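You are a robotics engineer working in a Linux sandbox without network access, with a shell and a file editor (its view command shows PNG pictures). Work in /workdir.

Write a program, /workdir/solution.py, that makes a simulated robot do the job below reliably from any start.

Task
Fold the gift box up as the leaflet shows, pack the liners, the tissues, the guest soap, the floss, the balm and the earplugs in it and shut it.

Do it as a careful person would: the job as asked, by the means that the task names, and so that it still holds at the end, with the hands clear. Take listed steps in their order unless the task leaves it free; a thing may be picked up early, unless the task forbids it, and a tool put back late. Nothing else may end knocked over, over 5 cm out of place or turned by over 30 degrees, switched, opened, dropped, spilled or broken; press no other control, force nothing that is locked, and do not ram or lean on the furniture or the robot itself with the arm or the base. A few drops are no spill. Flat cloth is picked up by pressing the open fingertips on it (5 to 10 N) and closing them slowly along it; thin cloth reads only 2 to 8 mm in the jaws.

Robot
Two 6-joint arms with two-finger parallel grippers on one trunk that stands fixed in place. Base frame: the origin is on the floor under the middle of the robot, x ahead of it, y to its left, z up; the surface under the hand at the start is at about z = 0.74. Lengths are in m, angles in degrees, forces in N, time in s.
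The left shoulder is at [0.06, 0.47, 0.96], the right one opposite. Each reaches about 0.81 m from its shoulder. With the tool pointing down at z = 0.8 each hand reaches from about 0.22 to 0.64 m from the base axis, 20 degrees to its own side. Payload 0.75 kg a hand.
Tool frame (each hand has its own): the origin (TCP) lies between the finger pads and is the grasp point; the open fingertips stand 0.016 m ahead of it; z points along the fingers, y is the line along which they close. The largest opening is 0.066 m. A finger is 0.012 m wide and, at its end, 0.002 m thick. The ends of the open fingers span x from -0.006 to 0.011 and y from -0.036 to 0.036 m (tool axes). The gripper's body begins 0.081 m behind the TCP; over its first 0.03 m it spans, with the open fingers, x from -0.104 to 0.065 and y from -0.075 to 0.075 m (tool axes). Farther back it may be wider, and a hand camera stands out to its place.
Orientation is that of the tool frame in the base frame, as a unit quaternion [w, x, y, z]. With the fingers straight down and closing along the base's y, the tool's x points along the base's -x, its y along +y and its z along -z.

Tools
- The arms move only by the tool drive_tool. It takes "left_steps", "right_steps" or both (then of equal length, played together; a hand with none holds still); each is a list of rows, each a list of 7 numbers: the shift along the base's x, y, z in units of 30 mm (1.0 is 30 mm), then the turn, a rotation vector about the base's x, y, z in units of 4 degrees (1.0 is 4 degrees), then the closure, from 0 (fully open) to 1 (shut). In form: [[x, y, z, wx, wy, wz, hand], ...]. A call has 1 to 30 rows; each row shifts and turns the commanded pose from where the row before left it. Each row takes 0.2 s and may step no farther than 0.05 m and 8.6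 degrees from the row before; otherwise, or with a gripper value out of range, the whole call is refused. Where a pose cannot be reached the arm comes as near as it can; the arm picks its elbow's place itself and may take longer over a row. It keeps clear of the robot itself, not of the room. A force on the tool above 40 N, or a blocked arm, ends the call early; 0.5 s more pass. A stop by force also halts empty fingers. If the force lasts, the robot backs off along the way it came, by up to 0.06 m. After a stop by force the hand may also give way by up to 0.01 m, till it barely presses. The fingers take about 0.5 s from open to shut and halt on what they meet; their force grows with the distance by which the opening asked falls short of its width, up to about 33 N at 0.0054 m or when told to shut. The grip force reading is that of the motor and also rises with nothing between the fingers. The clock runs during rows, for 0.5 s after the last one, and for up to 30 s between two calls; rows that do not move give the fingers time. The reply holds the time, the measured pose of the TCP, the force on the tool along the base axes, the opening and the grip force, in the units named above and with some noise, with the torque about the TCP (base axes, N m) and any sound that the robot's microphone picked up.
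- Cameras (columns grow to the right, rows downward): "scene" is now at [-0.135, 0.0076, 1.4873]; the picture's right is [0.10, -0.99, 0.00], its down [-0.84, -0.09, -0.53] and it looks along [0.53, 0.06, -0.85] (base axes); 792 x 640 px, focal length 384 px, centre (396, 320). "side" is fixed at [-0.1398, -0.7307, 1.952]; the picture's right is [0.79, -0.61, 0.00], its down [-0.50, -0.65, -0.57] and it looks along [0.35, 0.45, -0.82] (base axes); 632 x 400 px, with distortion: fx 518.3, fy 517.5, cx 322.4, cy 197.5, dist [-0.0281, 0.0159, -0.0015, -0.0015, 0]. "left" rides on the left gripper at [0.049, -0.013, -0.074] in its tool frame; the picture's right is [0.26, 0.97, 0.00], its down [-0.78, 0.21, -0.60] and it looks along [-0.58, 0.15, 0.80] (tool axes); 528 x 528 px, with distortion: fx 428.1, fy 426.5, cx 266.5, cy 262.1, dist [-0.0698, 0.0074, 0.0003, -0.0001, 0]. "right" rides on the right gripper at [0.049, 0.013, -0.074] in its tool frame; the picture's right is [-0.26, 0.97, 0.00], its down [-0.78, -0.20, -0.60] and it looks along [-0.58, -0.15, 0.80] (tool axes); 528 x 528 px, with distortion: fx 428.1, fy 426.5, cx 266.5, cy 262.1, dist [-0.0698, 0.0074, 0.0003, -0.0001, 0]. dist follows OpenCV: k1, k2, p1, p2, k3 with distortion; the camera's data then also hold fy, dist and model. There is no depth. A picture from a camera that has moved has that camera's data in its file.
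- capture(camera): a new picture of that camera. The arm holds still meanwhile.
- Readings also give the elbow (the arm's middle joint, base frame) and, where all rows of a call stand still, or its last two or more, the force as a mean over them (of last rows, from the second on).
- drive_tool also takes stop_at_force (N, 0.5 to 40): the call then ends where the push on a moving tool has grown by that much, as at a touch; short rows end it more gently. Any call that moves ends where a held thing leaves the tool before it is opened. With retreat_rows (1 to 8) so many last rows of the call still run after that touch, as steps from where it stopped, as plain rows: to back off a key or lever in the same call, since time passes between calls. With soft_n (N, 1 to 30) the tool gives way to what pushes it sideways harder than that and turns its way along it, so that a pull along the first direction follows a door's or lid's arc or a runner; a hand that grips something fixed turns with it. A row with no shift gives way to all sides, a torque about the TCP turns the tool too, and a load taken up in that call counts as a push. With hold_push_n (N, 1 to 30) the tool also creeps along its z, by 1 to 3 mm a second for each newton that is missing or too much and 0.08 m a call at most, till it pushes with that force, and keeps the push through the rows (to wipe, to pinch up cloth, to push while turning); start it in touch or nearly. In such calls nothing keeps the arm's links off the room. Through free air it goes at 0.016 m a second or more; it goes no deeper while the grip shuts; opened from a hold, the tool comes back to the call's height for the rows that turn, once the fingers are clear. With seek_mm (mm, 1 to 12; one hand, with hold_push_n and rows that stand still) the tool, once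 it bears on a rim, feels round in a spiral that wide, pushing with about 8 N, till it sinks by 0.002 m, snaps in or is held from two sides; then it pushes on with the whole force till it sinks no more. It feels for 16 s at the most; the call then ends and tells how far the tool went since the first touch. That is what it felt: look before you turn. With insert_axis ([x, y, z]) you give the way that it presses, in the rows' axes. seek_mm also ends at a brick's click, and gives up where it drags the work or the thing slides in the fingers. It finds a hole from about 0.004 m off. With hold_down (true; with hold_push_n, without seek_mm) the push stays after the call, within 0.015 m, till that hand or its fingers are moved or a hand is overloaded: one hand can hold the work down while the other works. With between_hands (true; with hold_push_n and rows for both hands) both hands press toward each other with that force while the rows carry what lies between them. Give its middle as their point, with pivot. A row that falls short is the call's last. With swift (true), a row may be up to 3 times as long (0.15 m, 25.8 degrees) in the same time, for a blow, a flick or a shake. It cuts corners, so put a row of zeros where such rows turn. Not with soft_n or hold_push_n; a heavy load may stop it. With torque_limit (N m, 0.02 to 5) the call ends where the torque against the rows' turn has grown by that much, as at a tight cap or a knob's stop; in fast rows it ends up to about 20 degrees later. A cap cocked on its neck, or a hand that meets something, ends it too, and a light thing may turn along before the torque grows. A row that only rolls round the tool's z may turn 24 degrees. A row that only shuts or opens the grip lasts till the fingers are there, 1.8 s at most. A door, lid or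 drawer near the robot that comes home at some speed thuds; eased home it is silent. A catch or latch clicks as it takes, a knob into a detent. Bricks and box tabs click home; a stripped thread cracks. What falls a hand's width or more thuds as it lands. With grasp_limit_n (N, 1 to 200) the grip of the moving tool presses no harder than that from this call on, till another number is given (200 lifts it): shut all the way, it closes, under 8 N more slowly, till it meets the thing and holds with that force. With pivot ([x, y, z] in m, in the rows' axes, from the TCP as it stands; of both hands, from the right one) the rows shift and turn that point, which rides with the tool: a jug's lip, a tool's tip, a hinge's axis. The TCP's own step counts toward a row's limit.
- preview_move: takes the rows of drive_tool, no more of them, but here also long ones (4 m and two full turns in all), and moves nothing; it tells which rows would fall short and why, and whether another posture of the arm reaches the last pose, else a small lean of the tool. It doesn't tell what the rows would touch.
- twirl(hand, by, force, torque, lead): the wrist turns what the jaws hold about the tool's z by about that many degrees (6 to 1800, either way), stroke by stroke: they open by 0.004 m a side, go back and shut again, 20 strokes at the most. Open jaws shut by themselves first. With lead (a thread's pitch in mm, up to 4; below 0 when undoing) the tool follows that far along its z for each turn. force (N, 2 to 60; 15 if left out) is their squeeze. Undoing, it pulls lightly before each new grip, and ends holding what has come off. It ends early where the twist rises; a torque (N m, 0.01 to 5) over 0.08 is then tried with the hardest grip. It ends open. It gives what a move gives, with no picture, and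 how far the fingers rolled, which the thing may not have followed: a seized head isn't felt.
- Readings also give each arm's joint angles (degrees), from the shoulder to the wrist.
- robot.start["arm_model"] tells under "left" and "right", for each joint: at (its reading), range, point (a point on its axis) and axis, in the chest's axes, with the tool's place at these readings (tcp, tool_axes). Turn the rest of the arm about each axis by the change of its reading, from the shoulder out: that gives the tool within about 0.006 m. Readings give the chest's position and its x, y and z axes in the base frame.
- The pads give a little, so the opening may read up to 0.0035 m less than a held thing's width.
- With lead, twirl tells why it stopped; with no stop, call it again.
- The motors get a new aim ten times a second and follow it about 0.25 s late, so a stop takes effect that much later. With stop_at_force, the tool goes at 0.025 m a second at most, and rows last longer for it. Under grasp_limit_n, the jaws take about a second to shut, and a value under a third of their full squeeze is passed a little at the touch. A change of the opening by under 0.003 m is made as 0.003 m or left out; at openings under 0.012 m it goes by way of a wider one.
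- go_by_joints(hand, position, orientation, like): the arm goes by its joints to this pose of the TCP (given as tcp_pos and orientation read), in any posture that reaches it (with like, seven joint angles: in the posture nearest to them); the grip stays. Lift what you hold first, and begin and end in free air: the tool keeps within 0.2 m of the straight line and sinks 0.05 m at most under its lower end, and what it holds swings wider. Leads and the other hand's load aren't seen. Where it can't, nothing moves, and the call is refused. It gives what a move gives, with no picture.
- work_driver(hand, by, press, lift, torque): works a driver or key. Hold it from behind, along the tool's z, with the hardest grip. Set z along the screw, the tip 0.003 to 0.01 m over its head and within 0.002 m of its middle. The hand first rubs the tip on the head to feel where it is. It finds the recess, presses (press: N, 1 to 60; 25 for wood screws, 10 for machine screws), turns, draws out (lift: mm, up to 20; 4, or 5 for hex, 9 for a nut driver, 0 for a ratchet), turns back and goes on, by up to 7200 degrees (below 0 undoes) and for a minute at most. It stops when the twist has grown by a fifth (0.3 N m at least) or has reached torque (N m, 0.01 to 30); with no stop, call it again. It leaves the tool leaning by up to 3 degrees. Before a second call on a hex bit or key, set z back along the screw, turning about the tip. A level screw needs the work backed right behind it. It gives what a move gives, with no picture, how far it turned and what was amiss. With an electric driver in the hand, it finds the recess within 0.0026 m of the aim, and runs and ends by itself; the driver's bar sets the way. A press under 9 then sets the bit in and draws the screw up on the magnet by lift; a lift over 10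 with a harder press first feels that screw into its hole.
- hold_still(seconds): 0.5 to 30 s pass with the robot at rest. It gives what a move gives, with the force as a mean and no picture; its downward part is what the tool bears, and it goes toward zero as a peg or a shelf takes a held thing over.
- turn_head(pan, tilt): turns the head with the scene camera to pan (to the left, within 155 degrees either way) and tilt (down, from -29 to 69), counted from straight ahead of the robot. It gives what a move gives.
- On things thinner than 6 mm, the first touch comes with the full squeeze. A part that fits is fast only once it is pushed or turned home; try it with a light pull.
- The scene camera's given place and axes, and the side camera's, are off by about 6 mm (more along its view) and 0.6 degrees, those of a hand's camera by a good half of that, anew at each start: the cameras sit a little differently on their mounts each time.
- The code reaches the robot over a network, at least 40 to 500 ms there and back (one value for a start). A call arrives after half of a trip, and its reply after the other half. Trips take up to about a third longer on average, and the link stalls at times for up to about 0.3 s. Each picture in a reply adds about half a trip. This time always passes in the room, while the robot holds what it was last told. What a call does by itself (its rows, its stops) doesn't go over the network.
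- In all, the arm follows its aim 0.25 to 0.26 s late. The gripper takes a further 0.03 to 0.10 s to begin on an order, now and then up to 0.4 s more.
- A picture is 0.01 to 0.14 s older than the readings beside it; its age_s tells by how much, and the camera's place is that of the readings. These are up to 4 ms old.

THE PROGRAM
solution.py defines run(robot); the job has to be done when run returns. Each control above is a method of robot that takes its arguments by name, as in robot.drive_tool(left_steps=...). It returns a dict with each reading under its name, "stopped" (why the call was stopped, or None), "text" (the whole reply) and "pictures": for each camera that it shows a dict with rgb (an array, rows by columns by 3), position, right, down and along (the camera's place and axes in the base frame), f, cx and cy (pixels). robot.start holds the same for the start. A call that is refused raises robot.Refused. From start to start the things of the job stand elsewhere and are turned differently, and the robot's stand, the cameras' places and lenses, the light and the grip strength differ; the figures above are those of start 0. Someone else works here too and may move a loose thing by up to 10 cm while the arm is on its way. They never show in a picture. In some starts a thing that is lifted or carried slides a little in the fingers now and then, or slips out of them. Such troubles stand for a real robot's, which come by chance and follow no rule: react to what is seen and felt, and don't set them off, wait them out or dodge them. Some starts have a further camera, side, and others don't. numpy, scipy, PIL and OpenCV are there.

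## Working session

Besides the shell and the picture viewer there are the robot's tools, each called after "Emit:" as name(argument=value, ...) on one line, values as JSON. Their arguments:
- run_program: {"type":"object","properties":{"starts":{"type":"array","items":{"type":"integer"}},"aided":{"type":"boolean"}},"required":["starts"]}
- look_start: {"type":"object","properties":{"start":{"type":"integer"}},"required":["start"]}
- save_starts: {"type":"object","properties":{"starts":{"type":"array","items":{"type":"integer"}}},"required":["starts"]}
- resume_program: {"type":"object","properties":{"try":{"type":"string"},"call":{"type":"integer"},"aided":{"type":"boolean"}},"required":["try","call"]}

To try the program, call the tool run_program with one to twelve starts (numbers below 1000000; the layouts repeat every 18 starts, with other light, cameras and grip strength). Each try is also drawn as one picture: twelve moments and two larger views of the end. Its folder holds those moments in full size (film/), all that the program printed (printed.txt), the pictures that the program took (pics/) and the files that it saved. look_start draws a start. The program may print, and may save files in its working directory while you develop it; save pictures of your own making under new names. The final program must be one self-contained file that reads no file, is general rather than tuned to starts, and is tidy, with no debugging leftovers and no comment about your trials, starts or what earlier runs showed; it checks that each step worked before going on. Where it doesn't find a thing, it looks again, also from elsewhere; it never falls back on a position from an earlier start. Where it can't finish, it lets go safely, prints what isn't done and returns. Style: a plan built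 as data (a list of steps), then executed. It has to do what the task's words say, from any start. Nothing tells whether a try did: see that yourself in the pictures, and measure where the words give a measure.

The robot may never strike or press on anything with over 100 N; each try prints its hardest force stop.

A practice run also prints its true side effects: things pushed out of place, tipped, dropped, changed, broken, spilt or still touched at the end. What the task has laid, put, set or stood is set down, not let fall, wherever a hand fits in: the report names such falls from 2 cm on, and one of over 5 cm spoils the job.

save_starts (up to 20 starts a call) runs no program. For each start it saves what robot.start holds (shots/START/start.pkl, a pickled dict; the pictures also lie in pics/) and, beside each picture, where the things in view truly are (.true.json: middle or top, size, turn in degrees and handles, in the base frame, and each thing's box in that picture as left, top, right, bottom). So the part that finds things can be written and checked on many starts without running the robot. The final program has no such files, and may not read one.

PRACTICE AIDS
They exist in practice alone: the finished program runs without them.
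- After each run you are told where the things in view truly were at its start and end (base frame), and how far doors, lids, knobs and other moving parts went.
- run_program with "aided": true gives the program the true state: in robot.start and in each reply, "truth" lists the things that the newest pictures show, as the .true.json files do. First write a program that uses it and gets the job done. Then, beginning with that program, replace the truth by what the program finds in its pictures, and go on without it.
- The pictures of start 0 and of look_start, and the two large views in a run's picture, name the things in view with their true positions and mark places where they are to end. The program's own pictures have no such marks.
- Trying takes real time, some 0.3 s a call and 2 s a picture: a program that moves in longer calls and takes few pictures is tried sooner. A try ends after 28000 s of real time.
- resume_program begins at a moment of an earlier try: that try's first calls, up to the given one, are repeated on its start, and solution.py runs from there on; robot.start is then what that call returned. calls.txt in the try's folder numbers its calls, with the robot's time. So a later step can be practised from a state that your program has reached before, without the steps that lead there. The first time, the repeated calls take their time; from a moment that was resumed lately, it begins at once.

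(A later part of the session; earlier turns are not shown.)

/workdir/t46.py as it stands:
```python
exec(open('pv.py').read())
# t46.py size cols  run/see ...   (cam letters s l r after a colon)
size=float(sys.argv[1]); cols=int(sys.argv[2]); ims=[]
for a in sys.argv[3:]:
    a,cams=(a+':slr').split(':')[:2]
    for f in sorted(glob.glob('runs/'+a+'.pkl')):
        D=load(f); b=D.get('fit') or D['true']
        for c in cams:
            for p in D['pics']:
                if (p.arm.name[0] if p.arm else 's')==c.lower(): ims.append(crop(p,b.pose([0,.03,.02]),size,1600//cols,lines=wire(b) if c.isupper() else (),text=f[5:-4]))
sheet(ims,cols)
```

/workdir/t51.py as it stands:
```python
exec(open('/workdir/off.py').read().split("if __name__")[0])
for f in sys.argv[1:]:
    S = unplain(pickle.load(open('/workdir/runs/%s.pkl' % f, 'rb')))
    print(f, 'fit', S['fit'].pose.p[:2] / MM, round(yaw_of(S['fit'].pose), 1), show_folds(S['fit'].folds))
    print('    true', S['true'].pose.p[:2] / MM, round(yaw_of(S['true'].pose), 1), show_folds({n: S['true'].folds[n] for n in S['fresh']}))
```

Emit:
run_program(starts=[26,41,45,38], aided=true)

```text
start 26: the program ran to its end; ended at 826 s after 312 calls; force stops 1, the hardest at 50 N; side effects: none; picture: runs/105_start26/film.png
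truly, at the start (base frame, m): gift box middle [0.451, -0.179, 0.741], turned 150.0 degrees; liners middle [0.371, 0.245, 0.757], turned 3.0 degrees; gift box inside top [0.45, -0.18, 0.743], turned 150.0 degrees; tissues middle [0.453, 0.171, 0.757], turned 7.0 degrees; guest soap middle [0.374, 0.167, 0.754], turned -1.0 degrees; floss middle [0.526, 0.252, 0.752], turned -92.0 degrees; balm middle [0.449, 0.249, 0.753], turned -77.0 degrees; earplugs middle [0.53, 0.174, 0.756], turned 5.0 degrees; goods tray middle [0.45, 0.21, 0.746], turned -87.0 degrees; gift box right side middle [0.341, -0.115, 0.741], turned to 0.0 degrees (shut 90.0, open 0.0); gift box right front ear middle [0.393, -0.026, 0.741], turned to -0.0 degrees (shut 90.0, open 0.0); gift box right back ear middle [0.29, -0.202, 0.741], turned to 0.0 degrees (shut 90.0, open 0.0); gift box front wall middle [0.502, -0.091, 0.741], turned to -0.0 degrees (shut 90.0, open 0.0); gift box wall top middle [0.516, -0.066, 0.741], turned to -0.0 degrees (shut 90.0, open 0.0); gift box inner wall middle [0.531, -0.042, 0.741], turned to -0.0 degrees (shut 90.0, open 0.0); gift box back wall middle [0.399, -0.266, 0.741], turned to -0.0 degrees (shut 90.0, open 0.0)
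truly, at the end (base frame, m): gift box middle [0.339, -0.15, 0.741], turned 165.0 degrees; liners middle [0.371, 0.245, 0.757], turned 3.0 degrees; gift box inside top [0.339, -0.152, 0.743], turned 165.0 degrees; tissues middle [0.453, 0.171, 0.757], turned 7.0 degrees; guest soap middle [0.374, 0.167, 0.754], turned -1.0 degrees; floss middle [0.526, 0.252, 0.752], turned -92.0 degrees; balm middle [0.449, 0.249, 0.753], turned -77.0 degrees; earplugs middle [0.53, 0.174, 0.756], turned 5.0 degrees; gift box left back ear middle [0.398, -0.241, 0.772], turned to 89.4 degrees (shut 90.0, open 0.0); gift box right front ear middle [0.283, -0.059, 0.771], turned to 88.0 degrees (shut 90.0, open 0.0); gift box inner wall middle [0.36, -0.069, 0.795], turned to 56.8 degrees (shut 90.0, open 0.0); gift box wall top middle [0.366, -0.046, 0.783], turned to 52.3 degrees (shut 90.0, open 0.0); gift box left lid wing middle [0.401, -0.374, 0.742], turned to 0.2 degrees (shut 90.0, open 0.0); gift box left side middle [0.443, -0.177, 0.766], turned to 77.5 degrees (shut 90.0, open 0.0); gift box front wall middle [0.362, -0.06, 0.761], turned to 50.0 degrees (shut 90.0, open 0.0); gift box back wall middle [0.314, -0.249, 0.742], turned to 0.7 degrees (shut 90.0, open 0.0)
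truly, parts that move: gift box right side turns from 90 (shut) to 0 (open) degrees: 0 at the start, -0.1 to 149.4 on the way, 79.8 at the end; gift box right front ear turns from 90 (shut) to 0 (open) degrees: -0 at the start, -33 to 105.1 on the way, 88 at the end; gift box right back ear turns from 90 (shut) to 0 (open) degrees: 0 at the start, -33.5 to 109.9 on the way, 89.3 at the end; gift box front wall turns from 90 (shut) to 0 (open) degrees: -0 at the start, -0.2 to 90.5 on the way, 50 at the end; gift box wall top turns from 90 (shut) to 0 (open) degrees: -0 at the start, -0.4 to 111.6 on the way, 52.3 at the end; gift box inner wall turns from 90 (shut) to 0 (open) degrees: -0 at the start, -1 to 109.9 on the way, 56.8 at the end; gift box back wall turns from 90 (shut) to 0 (open) degrees: -0 at the start, -1.7 to 9.7 on the way, 0.7 at the end; gift box lid flap turns from 90 (shut) to 0 (open) degrees: 0 at the start, 0 to 0.3 on the way, 0.3 at the end

start 41: the program ran to its end; ended at 1252 s after 432 calls; force stops 0; side effects: none; picture: runs/105_start41/film.png
truly, at the start (base frame, m): gift box middle [0.36, -0.082, 0.741], turned -143.0 degrees; liners middle [0.464, 0.232, 0.757], turned 167.0 degrees; gift box inside top [0.361, -0.083, 0.743], turned -143.0 degrees; tissues middle [0.404, 0.325, 0.757], turned 171.0 degrees; guest soap middle [0.48, 0.308, 0.754], turned 163.0 degrees; floss middle [0.311, 0.266, 0.752], turned 72.0 degrees; balm middle [0.387, 0.249, 0.753], turned 87.0 degrees; earplugs middle [0.328, 0.342, 0.756], turned 169.0 degrees; gift box front wall middle [0.299, 0.0, 0.741], turned to -0.0 degrees (shut 90.0, open 0.0); gift box wall top middle [0.282, 0.023, 0.741], turned to -0.0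 degrees (shut 90.0, open 0.0); gift box inner wall middle [0.266, 0.045, 0.741], turned to -0.0 degrees (shut 90.0, open 0.0); gift box left side middle [0.462, -0.006, 0.741], turned to 0.0 degrees (shut 90.0, open 0.0); gift box left front ear middle [0.4, 0.076, 0.741], turned to -0.0 degrees (shut 90.0, open 0.0); gift box back wall middle [0.421, -0.163, 0.741], turned to -0.0 degrees (shut 90.0, open 0.0); gift box right side middle [0.259, -0.157, 0.741], turned to 0.0 degrees (shut 90.0, open 0.0); gift box right front ear middle [0.198, -0.075, 0.741], turned to -0.0 degrees (shut 90.0, open 0.0)
truly, at the end (base frame, m): gift box middle [0.336, 0.059, 0.741], turned 176.0 degrees; liners middle [0.387, 0.029, 0.756], turned -95.0 degrees; gift box inside top [0.336, 0.057, 0.743], turned 176.0 degrees; tissues middle [0.334, 0.041, 0.756], turned -92.0 degrees; guest soap middle [0.279, 0.048, 0.753], turned -95.0 degrees; floss middle [0.34, 0.102, 0.751], turned -5.0 degrees; balm middle [0.282, 0.11, 0.752], turned -153.0 degrees; earplugs middle [0.392, 0.091, 0.755], turned 87.0 degrees; gift box lid flap middle [0.33, -0.011, 0.924], turned to 76.7 degrees (shut 90.0, open 0.0); gift box right lid wing middle [0.233, -0.014, 0.852], turned to 91.1 degrees (shut 90.0, open 0.0); gift box wall top middle [0.341, 0.132, 0.792], turned to 85.3 degrees (shut 90.0, open 0.0); gift box right front ear middle [0.269, 0.137, 0.767], turned to 89.6 degrees (shut 90.0, open 0.0); gift box lid middle [0.328, -0.04, 0.851], turned to 47.1 degrees (shut 90.0, open 0.0); gift box right side middle [0.234, 0.067, 0.767], turned to 89.1 degrees (shut 90.0, open 0.0); gift box inner wall middle [0.341, 0.128, 0.768], turned to 93.9 degrees (shut 90.0, open 0.0);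 gift box front wall middle [0.342, 0.135, 0.767], turned to 89.4 degrees (shut 90.0, open 0.0)
truly, parts that move: gift box front wall turns from 90 (shut) to 0 (open) degrees: -0 at the start, -1.2 to 89.9 on the way, 89.4 at the end; gift box wall top turns from 90 (shut) to 0 (open) degrees: -0 at the start, -0.3 to 115.1 on the way, 85.3 at the end; gift box inner wall turns from 90 (shut) to 0 (open) degrees: -0 at the start, -0 to 109.4 on the way, 93.9 at the end; gift box left side turns from 90 (shut) to 0 (open) degrees: 0 at the start, 0 to 160.5 on the way, 89.9 at the end; gift box left front ear turns from 90 (shut) to 0 (open) degrees: -0 at the start, -71.4 to 106.1 on the way, 89.6 at the end; gift box back wall turns from 90 (shut) to 0 (open) degrees: -0 at the start, -1.6 to 90.5 on the way, 50.3 at the end; gift box right side turns from 90 (shut) to 0 (open) degrees: 0 at the start, -0.1 to 149.9 on the way, 89.1 at the end; gift box right front ear turns from 90 (shut) to 0 (open) degrees: -0 at the start, -35.1 to 108.3 on the way, 89.6 at the end

start 45: the program ran to its end; ended at 742 s after 271 calls; force stops 2, the hardest at 48 N; side effects: none; picture: runs/105_start45/film.png
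truly, at the start (base frame, m): gift box middle [0.34, -0.287, 0.741], turned -166.0 degrees; liners middle [0.429, 0.174, 0.757], turned -105.0 degrees; gift box inside top [0.34, -0.289, 0.743], turned -166.0 degrees; tissues middle [0.333, 0.118, 0.757], turned -101.0 degrees; guest soap middle [0.353, 0.194, 0.754], turned -109.0 degrees; floss middle [0.389, 0.023, 0.752], turned 160.0 degrees; balm middle [0.409, 0.098, 0.753], turned 175.0 degrees; earplugs middle [0.313, 0.043, 0.756], turned -103.0 degrees; goods tray middle [0.371, 0.108, 0.746], turned 165.0 degrees; gift box inner wall middle [0.301, -0.134, 0.741], turned to -0.0 degrees (shut 90.0, open 0.0); gift box wall top middle [0.308, -0.161, 0.741], turned to -0.0 degrees (shut 90.0, open 0.0); gift box front wall middle [0.315, -0.188, 0.741], turned to -0.0 degrees (shut 90.0, open 0.0); gift box left front ear middle [0.437, -0.157, 0.741], turned to -0.0 degrees (shut 90.0, open 0.0); gift box left side middle [0.463, -0.256, 0.741], turned to 0.0 degrees (shut 90.0, open 0.0); gift box leaflet middle [0.639, -0.009, 0.873], turned -82.0 degrees; gift box right side middle [0.217, -0.318, 0.741], turned to 0.0 degrees (shut 90.0, open 0.0)
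truly, at the end (base frame, m): gift box middle [0.345, -0.163, 0.741], turned 166.0 degrees; liners middle [0.427, 0.177, 0.757], turned -105.0 degrees; gift box inside top [0.344, -0.165, 0.743], turned 166.0 degrees; tissues middle [0.332, 0.122, 0.757], turned -101.0 degrees; guest soap middle [0.352, 0.198, 0.754], turned -109.0 degrees; floss middle [0.387, 0.026, 0.752], turned 160.0 degrees; balm middle [0.407, 0.102, 0.753], turned 175.0 degrees; earplugs middle [0.311, 0.047, 0.756], turned -103.0 degrees; gift box left back ear middle [0.405, -0.254, 0.773], turned to 89.6 degrees (shut 90.0, open 0.0); gift box right front ear middle [0.288, -0.073, 0.771], turned to 89.4 degrees (shut 90.0, open 0.0); gift box inner wall middle [0.366, -0.081, 0.796], turned to 56.3 degrees (shut 90.0, open 0.0); gift box wall top middle [0.371, -0.058, 0.783], turned to 51.8 degrees (shut 90.0, open 0.0); gift box left lid wing middle [0.408, -0.387, 0.742], turned to 0.5 degrees (shut 90.0, open 0.0); gift box left side middle [0.449, -0.19, 0.766], turned to 76.0 degrees (shut 90.0, open 0.0); gift box back wall middle [0.32, -0.262, 0.742], turned to 0.1 degrees (shut 90.0, open 0.0); gift box front wall middle [0.368, -0.073, 0.761], turned to 49.4 degrees (shut 90.0, open 0.0)
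truly, parts that move: gift box inner wall turns from 90 (shut) to 0 (open) degrees: -0 at the start, -0.7 to 109.8 on the way, 56.3 at the end; gift box wall top turns from 90 (shut) to 0 (open) degrees: -0 at the start, -0.3 to 111.1 on the way, 51.8 at the end; gift box front wall turns from 90 (shut) to 0 (open) degrees: -0 at the start, -0.1 to 91 on the way, 49.4 at the end; gift box left front ear turns from 90 (shut) to 0 (open) degrees: -0 at the start, -67.3 to 106.6 on the way, 90.1 at the end; gift box left side turns from 90 (shut) to 0 (open) degrees: 0 at the start, 0 to 159.4 on the way, 76 at the end; gift box right side turns from 90 (shut) to 0 (open) degrees: 0 at the start, -0.1 to 150.3 on the way, 80.3 at the end; gift box back wall turns from 90 (shut) to 0 (open) degrees: -0 at the start, -1.6 to 9.4 on the way, 0.1 at the end; gift box lid turns from 90 (shut) to 0 (open) degrees: 0 at the start, -0.1 to 0.9 on the way, -0.1 at the end

start 38: the program ran to its end; ended at 892 s after 326 calls; force stops 1, the hardest at 41 N; side effects: none; picture: runs/105_start38/film.png
truly, at the start (base frame, m): gift box middle [0.41, -0.216, 0.741], turned 147.0 degrees; liners middle [0.449, 0.206, 0.757], turned -83.0 degrees; gift box inside top [0.409, -0.218, 0.743], turned 147.0 degrees; tissues middle [0.38, 0.119, 0.757], turned -79.0 degrees; guest soap middle [0.372, 0.197, 0.754], turned -87.0 degrees; floss middle [0.467, 0.051, 0.752], turned -178.0 degrees; balm middle [0.458, 0.128, 0.753], turned -163.0 degrees; earplugs middle [0.389, 0.042, 0.756], turned -81.0 degrees; gift box right side middle [0.304, -0.147, 0.741], turned to 0.0 degrees (shut 90.0, open 0.0); gift box right front ear middle [0.36, -0.061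, 0.741], turned to -0.0 degrees (shut 90.0, open 0.0); gift box front wall middle [0.465, -0.131, 0.741], turned to -0.0 degrees (shut 90.0, open 0.0); goods tray middle [0.419, 0.124, 0.746], turned -173.0 degrees; gift box right back ear middle [0.249, -0.232, 0.741], turned to 0.0 degrees (shut 90.0, open 0.0); gift box wall top middle [0.481, -0.107, 0.741], turned to -0.0 degrees (shut 90.0, open 0.0); gift box inner wall middle [0.496, -0.084, 0.741], turned to -0.0 degrees (shut 90.0, open 0.0); gift box back wall middle [0.355, -0.302, 0.741], turned to -0.0 degrees (shut 90.0, open 0.0)
truly, at the end (base frame, m): gift box middle [0.341, -0.145, 0.741], turned 166.0 degrees; liners middle [0.449, 0.206, 0.757], turned -83.0 degrees; gift box inside top [0.341, -0.146, 0.743], turned 166.0 degrees; tissues middle [0.38, 0.119, 0.757], turned -79.0 degrees; guest soap middle [0.372, 0.197, 0.754], turned -87.0 degrees; floss middle [0.467, 0.051, 0.752], turned -178.0 degrees; balm middle [0.458, 0.128, 0.753], turned -163.0 degrees; earplugs middle [0.389, 0.042, 0.756], turned -81.0 degrees; gift box left back ear middle [0.401, -0.236, 0.772], turned to 87.8 degrees (shut 90.0, open 0.0); gift box right front ear middle [0.284, -0.053, 0.772], turned to 87.4 degrees (shut 90.0, open 0.0); gift box inner wall middle [0.362, -0.063, 0.796], turned to 58.3 degrees (shut 90.0, open 0.0); gift box wall top middle [0.368, -0.04, 0.783], turned to 49.5 degrees (shut 90.0, open 0.0); gift box left lid wing middle [0.404, -0.368, 0.742], turned to 0.2 degrees (shut 90.0, open 0.0); gift box left side middle [0.445, -0.171, 0.766], turned to 76.3 degrees (shut 90.0, open 0.0); gift box front wall middle [0.364, -0.055, 0.761], turned to 50.3 degrees (shut 90.0, open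 0.0); gift box back wall middle [0.316, -0.243, 0.742], turned to 0.1 degrees (shut 90.0, open 0.0)
truly, parts that move: gift box right side turns from 90 (shut) to 0 (open) degrees: 0 at the start, -0.1 to 151.9 on the way, 78.8 at the end; gift box right front ear turns from 90 (shut) to 0 (open) degrees: -0 at the start, -43.2 to 105.7 on the way, 87.4 at the end; gift box front wall turns from 90 (shut) to 0 (open) degrees: -0 at the start, -0.1 to 90.9 on the way, 50.3 at the end; gift box right back ear turns from 90 (shut) to 0 (open) degrees: 0 at the start, -43.6 to 107.7 on the way, 86.5 at the end; gift box wall top turns from 90 (shut) to 0 (open) degrees: -0 at the start, -0.2 to 114.8 on the way, 49.5 at the end; gift box inner wall turns from 90 (shut) to 0 (open) degrees: -0 at the start, -5.3 to 110.4 on the way, 58.3 at the end; gift box back wall turns from 90 (shut) to 0 (open) degrees: -0 at the start, -1.7 to 9.4 on the way, 0.1 at the end; gift box lid turns from 90 (shut) to 0 (open) degrees: -0 at the start, -0.2 to 0.8 on the way, -0.1 at the end
```

```bash
cd /workdir; for s in 26 45 38; do echo "--- $s"; awk '/^== 9/,/^== 12/' runs/105_start$s/log.txt | cut -c1-200 | sed -e 's/; the commanded pose is now the measured one//' | awk '/^    g[0-9]/{printf "%s",$1" "; next}{print}'; done; echo --- 41;  awk '/^== 9/,/^END/' runs/105_start41/log.txt | cut -c1-200 | sed -e 's/; the commanded pose is now the measured one//' -e 's/rim 81([0-9]*!) inner 98([0-9]*!)//'
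```

```text
--- 26
== 9 bend the front wall up (#201)
  see #214 t590 q0.95 364,-217,-0  front 30 side+ 91
== 10 fold the wall top over (#214)
  see #222 t615 q0.95 363,-226,1  front 13 rim 60
== 11 press the inner wall down till its tabs click (#222)
  see #233 t644 q0.94 330,-138,-10 
    ~lock #238 e[1 0 0] F[-5 11  5] g64 [2 0] 0 inner 6 rim 99 front 40 fe+ 88 fe- 88 
    ~lock #240 e[5 4 1] F[-5 20 11] g42 [2 1] 0 front 74 rim 81 inner 3 fe- 89 fe+ 89 
g41.5 g42.7 g43.0 g43.0 g43.0 g42.7 g43.0 g43.0    #256 drive_tool: stopped in row 8 (left hand): the held thing left the tool
   #257 drive_tool: stopped in row 1 (left hand): the held thing left the tool
  see #266 t712 q0.91 331,-163,-9  front 46 rim 49 inner 3 side+ 91 side- 89
  see #277 t740 q0.89 328,-139,-10 
    ~lock #282 e[ 0 -2  1] F[-5  9  6] g66 [2 1] 0 rim 86 inner 4 front 57 fe- 89 fe+ 89 
    ~lock #284 e[-3  0  0] F[-10  22  13] g32 [5 1] -1 inner 54 front 89 rim 97 fe- 90 fe+ 90 
g13.9 g8.4 g8.6   see #297 t790 q0.91 334,-140,-11  front 90 rim 85(70!) inner 96(108!) side+ 91 side- 91
   #301 drive_tool: stopped in row 6 (left hand): the force on the tool passed its limit at 50 N (the readings are from after the stop)
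press the inner wall down till its tabs click: an arm was stopped: stopped in row 6 (left hand): the force on the tool passed its limit at 50 N (the readings are from after the stop); the commanded po
  see #312 t825 q0.86 6s 339,-152,-15  front 50 rim 62(52!) inner 46(57!) side+ 78 fe+ 100 side- 81 fe- 95(88!)
 GAVE UP
--- 45
== 9 bend the front wall up (#176)
  see #189 t529 q0.92 359,-216,-1  front 29 side+ 91
== 10 fold the wall top over (#189)
  see #197 t554 q0.93 357,-230,-1  front 14 rim 60
== 11 press the inner wall down till its tabs click (#197)
  see #208 t582 q0.92 332,-153,-10 
    ~lock #213 e[5 2 1] F[-8 19  8] g66 [ 2 -1] 0 inner 1 rim 80 front 18 fe+ 89 fe- 88 
   #214 drive_tool: stopped in row 22 (left hand): the force on the tool passed its limit at 40 N (the readings are from after the stop)
press the inner wall down till its tabs click: an arm was stopped: stopped in row 22 (left hand): the force on the tool passed its limit at 40 N (the readings are from after the stop); the commanded p
  see #225 t623 q0.89 5s 337,-151,-10  front 42 rim 50(60!) inner 12(0!) side+ 85 side- 83
  see #236 t655 q0.89 329,-154,-10  rim 49(60!) inner 12(0!) side+ 90
    ~lock #241 e[-1  0  0] F[-5 10  6] g64 [2 1] 0 rim 85 inner 3 front 58 fe+ 90 fe- 89 
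    ~lock #243 e[-4  1  0] F[-9 22 12] g35 [4 1] 0 inner 50 front 88 rim 98 fe- 90 fe+ 90 
g20.2 g10.1 g8.6   see #256 t705 q0.87 334,-154,-11  front 90 rim 91(70!) inner 95(108!) side+ 91 fe+ 96 side- 92 fe- 96(90!)
   #260 drive_tool: stopped in row 6 (left hand): the force on the tool passed its limit at 48 N (the readings are from after the stop)
press the inner wall down till its tabs click: an arm was stopped: stopped in row 6 (left hand): the force on the tool passed its limit at 48 N (the readings are from after the stop); the commanded po
  see #271 t742 q0.84 10s 342,-165,-15  front 50 rim 51 inner 57 side+ 76 fe+ 46 side- 81
 GAVE UP
--- 38
== 9 bend the front wall up (#224)
  see #237 t667 q0.97 362,-215,0  front 29 side+ 91
== 10 fold the wall top over (#237)
  see #245 t692 q0.97 363,-223,1  front 12 rim 62
== 11 press the inner wall down till its tabs click (#245)
  see #256 t721 q0.94 332,-135,-10 
    ~lock #261 e[0 1 0] F[-6 11  5] g64 [3 1] 0 inner 5 rim 101 front 39 fe+ 86 fe- 86 
   #262 drive_tool: stopped in row 15 (left hand): the held thing left the tool
    ~lock #264 e[ 6  3 10] F[-5 22  6] g39 [5 0] -1 front 77 rim 70 inner 2 fe- 89 fe+ 89 
g38.7 g2.8 g3.4    #271 drive_tool: stopped in row 7 (left hand): the held thing left the tool
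  see #280 t776 q0.95 297,-167,-25  front 33 rim 41(50!) inner 11(1!) side+ 89 side- 92
  see #291 t806 q0.95 330,-134,-10  rim 42(50!) inner 10(1!)
    ~lock #296 e[0 1 1] F[-6 11  6] g64 [2 2] 0 rim 81 inner 3 front 62 fe+ 88 fe- 88 
    ~lock #298 e[-3  0  0] F[-11  24  14] g34 [5 1] -1 inner 51 front 88 rim 97 fe- 90 fe+ 90 
g11.5 g8.7 g8.4   see #311 t856 q0.90 336,-134,-12  front 90 rim 85(70!) inner 96(108!) side+ 91 side- 91 fe- 97(90!)
   #315 drive_tool: stopped in row 6 (left hand): the force on the tool passed its limit at 41 N (the readings are from after the stop)
press the inner wall down till its tabs click: an arm was stopped: stopped in row 6 (left hand): the force on the tool passed its limit at 41 N (the readings are from after the stop); the commanded po
  see #326 t891 q0.84 9s 341,-142,-14  front 49 rim 82(50!) inner 23(58!) side+ 77 fe+ 52 side- 79 fe- 99(87!)
 GAVE UP
--- 41
== 9 bend the front wall up (#179)
  see #192 t564 q0.94 357,-218,-1  front 30 side+ 91
== 10 fold the wall top over (#192)
  see #200 t589 q0.95 359,-231,-0  front 13 rim 62
== 11 press the inner wall down till its tabs click (#200)
  see #211 t618 q0.91 328,-139,-9 
    ~lock #216 e[ 0  0 -1] F[-5 11  5] g64 [3 2] 0 rim 97 inner 5 front 46 fe+ 89 fe- 89 
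    ~lock #218 e[-4  1  0] F[-9 23 12] g35 [6 3] 0 inner 49 front 88 rim 97 fe- 90 fe+ 90 
    g24.4
    g15.1
    g8.7
   #224 drive_tool: heard: click, click
    g9.0
  see #232 t670 q0.92 335,-138,-11  front 90 rim 85 inner 96 side+ 91 fe+ 86 side- 90 fe- 81(90!)
== 12 bend the back wall up (#232)
  see #243 t700 q0.96 398,-134,-0 
  see #257 t746 q0.96 399,-135,0  back 32 lid 4(0!)
== 13 fold the far wing in (#257)
    ~roll #265 e[-1  0  3] F[-1  0 -5] g30 [0 2] 0  
    ~sq9 #268 e[1 0 3] F[12 -1 -5] g30 [0 2] 0 wing+ 114 
    ~sq27 #270 e[ 1 -2  1] F[-6  2  2] g13 [0 3] 0 wing+ 163 lid -1 
  see #277 t810 q0.96 395,-129,-0  back 31 lid -1 wing+ 93
== 14 fold the near wing in (#277)
    ~roll #285 e[1 1 1] F[-2  2 -7] g30 [0 1] 0 wing- 71 
    ~sq9 #288 e[ 2 -2  4] F[-3 -2 -7] g30 [0 1] 0 wing- 118 
    ~sq27 #290 e[-1 -2 -1] F[-7  2  4] g12 [1 1] 0 wing- 165 lid -1 
  see #297 t871 q0.92 393,-124,-0  back 25 lid 1 wing- 92
== 15 fold the flap in (#297)
  see #310 t915 q0.90 394,-126,-0  back 20 lid 3(-1!) flap 72
== 16 pack the liners (#310)
  see #321 t945 q0.89 323,-110,-0 
  goods #325 t954 in 0
  goods #334 t978 in 1 [ 50. -21.]
== 17 pack the tissues (#334)
  goods #343 t1003 in 2 [ -3. -16.]
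== 18 pack the guest soap (#343)
  goods #352 t1027 in 3 [-57. -19.]
== 19 pack the floss (#352)
  goods #361 t1048 in 4 [-2. 38.]
== 20 pack the balm (#361)
  goods #370 t1072 in 5 [-54.  38.]
== 21 pack the earplugs (#370)
  goods #379 t1094 in 6 [50. 32.]
== 22 shut the lid (#379)
  see #383 t1101 q0.85 320,-108,0 
    e3
    e5
    e4
    e4
    e4
    e4
    e10
  see #399 t1147 q0.88 321,-93,0  back 40 lid 30 flap 64 wing+ 95 be- 91 wing- 90
    e5
    e3
    e7
    e15
shut the lid: the lid catches on the walls
  see #415 t1191 q0.79 13s 326,-54,0  back 53 lid 44 flap 78 be- 96
    e4
    e2
    e4
    e5
    e15
shut the lid: the lid catches on the walls
  see #432 t1251 q0.84 11s 333,62,-4  be+ 94
 GAVE UP
```

```bash
cd /workdir && ls runs/105_start41/film; sed -n '380,400p' runs/105_start41/calls.txt | tr '\n' ';'; python3 t51.py 105_start41/see_383 105_start41/see_399 105_start41/see_415 104_start35/see_445; python3 t46.py .42 3 105_start41/see_383:slr 105_start41/see_399:slr; grep -n "surveyed" -A3 runs/105_start41/log.txt | cut -c1-250
```

```text
00_0s.png
01_76s.png
02_166s.png
03_302s.png
04_496s.png
05_636s.png
06_784s.png
07_857s.png
08_1003s.png
09_1073s.png
10_1147s.png
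11_1252s.png
380 1100.8 s drive_tool;381 1101.0 s capture;382 1101.3 s capture;383 1101.5 s capture;384 1109.4 s drive_tool;385 1114.0 s drive_tool;386 1119.1 s drive_tool;387 1122.8 s drive_tool;388 1127.1 s drive_tool;389 1129.0 s drive_tool;390 1130.3 s drive_tool;391 1131.9 s drive_tool;392 1133.6 s drive_tool;393 1136.9 s drive_tool;394 1138.6 s drive_tool;395 1145.3 s drive_tool;396 1146.7 s drive_tool;397 1147.0 s capture;398 1147.3 s capture;399 1147.6 s capture;400 1156.7 s drive_tool;105_start41/see_383 fit [ 320.2 -107.8] 0.5 front 90 rim 81 inner 99 back 23 lid 1 flap 73 side+ 91 fe+ 90 be+ 92 wing+ 93 side- 90 fe- 90 be- 95 wing- 94
    true [ 321.1 -107.7] 0.6 flap 75 wing+ 92 rim 83 fe- 90 front 90 lid -1 inner 96 fe+ 90
105_start41/see_399 fit [321.2 -93.2] 0.0 front 90 rim 81 inner 99 back 40 lid 30 flap 64 side+ 90 fe+ 90 be+ 92 wing+ 95 side- 89 fe- 90 be- 91 wing- 90
    true [322.4 -93.3] 0.1 flap 67 rim 83 fe- 90 front 90 inner 96 wing+ 92 lid 34 fe+ 90
105_start41/see_415 fit [325.5 -53.7] 0.2 front 90 rim 81 inner 99 back 53 lid 44 flap 78 side+ 91 fe+ 90 be+ 89 wing+ 93 side- 89 fe- 90 be- 96 wing- 93
    true [326.5 -54.2] 0.5 rim 84 fe- 90 front 89 inner 95 flap 77 side- 89 wing- 92 fe+ 90
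104_start35/see_445 fit [ 327.7 -129.8] -1.0 front 90 rim 81 inner 98 back 24 lid 3 flap 73 side+ 91 fe+ 90 be+ 87 wing+ 91 side- 90 fe- 90 be- 87 wing- 88
    true [ 327.8 -130.4] -1.0 flap 75 rim 95 wing+ 90 fe- 90 front 90 inner 84 lid -2 fe+ 90
2:surveyed [358.8 -77.9] 37.4 off [-1.3  3.5] 0.6 tray [390. 294.] 78 
3-   [-0.3 -0.3 -0.1 -1.   2.5 -2.   0.1 -0.   0.2 -1.2  0.1 -0.7  0.  -0.1  1.6  0.2  0.3] 
4-   [-0.3  0.5  0.1  2.4 -0.7 -2.6 -0.1  0.3  0.2 -2.3  1.3 -3.1 -0.   0.1  2.2  0.1 -0.5] scene [-0.7  0.   0.1] [-1.9 -0.2 -7.8]
5-== 1 lift the far side off the table (#38)
```

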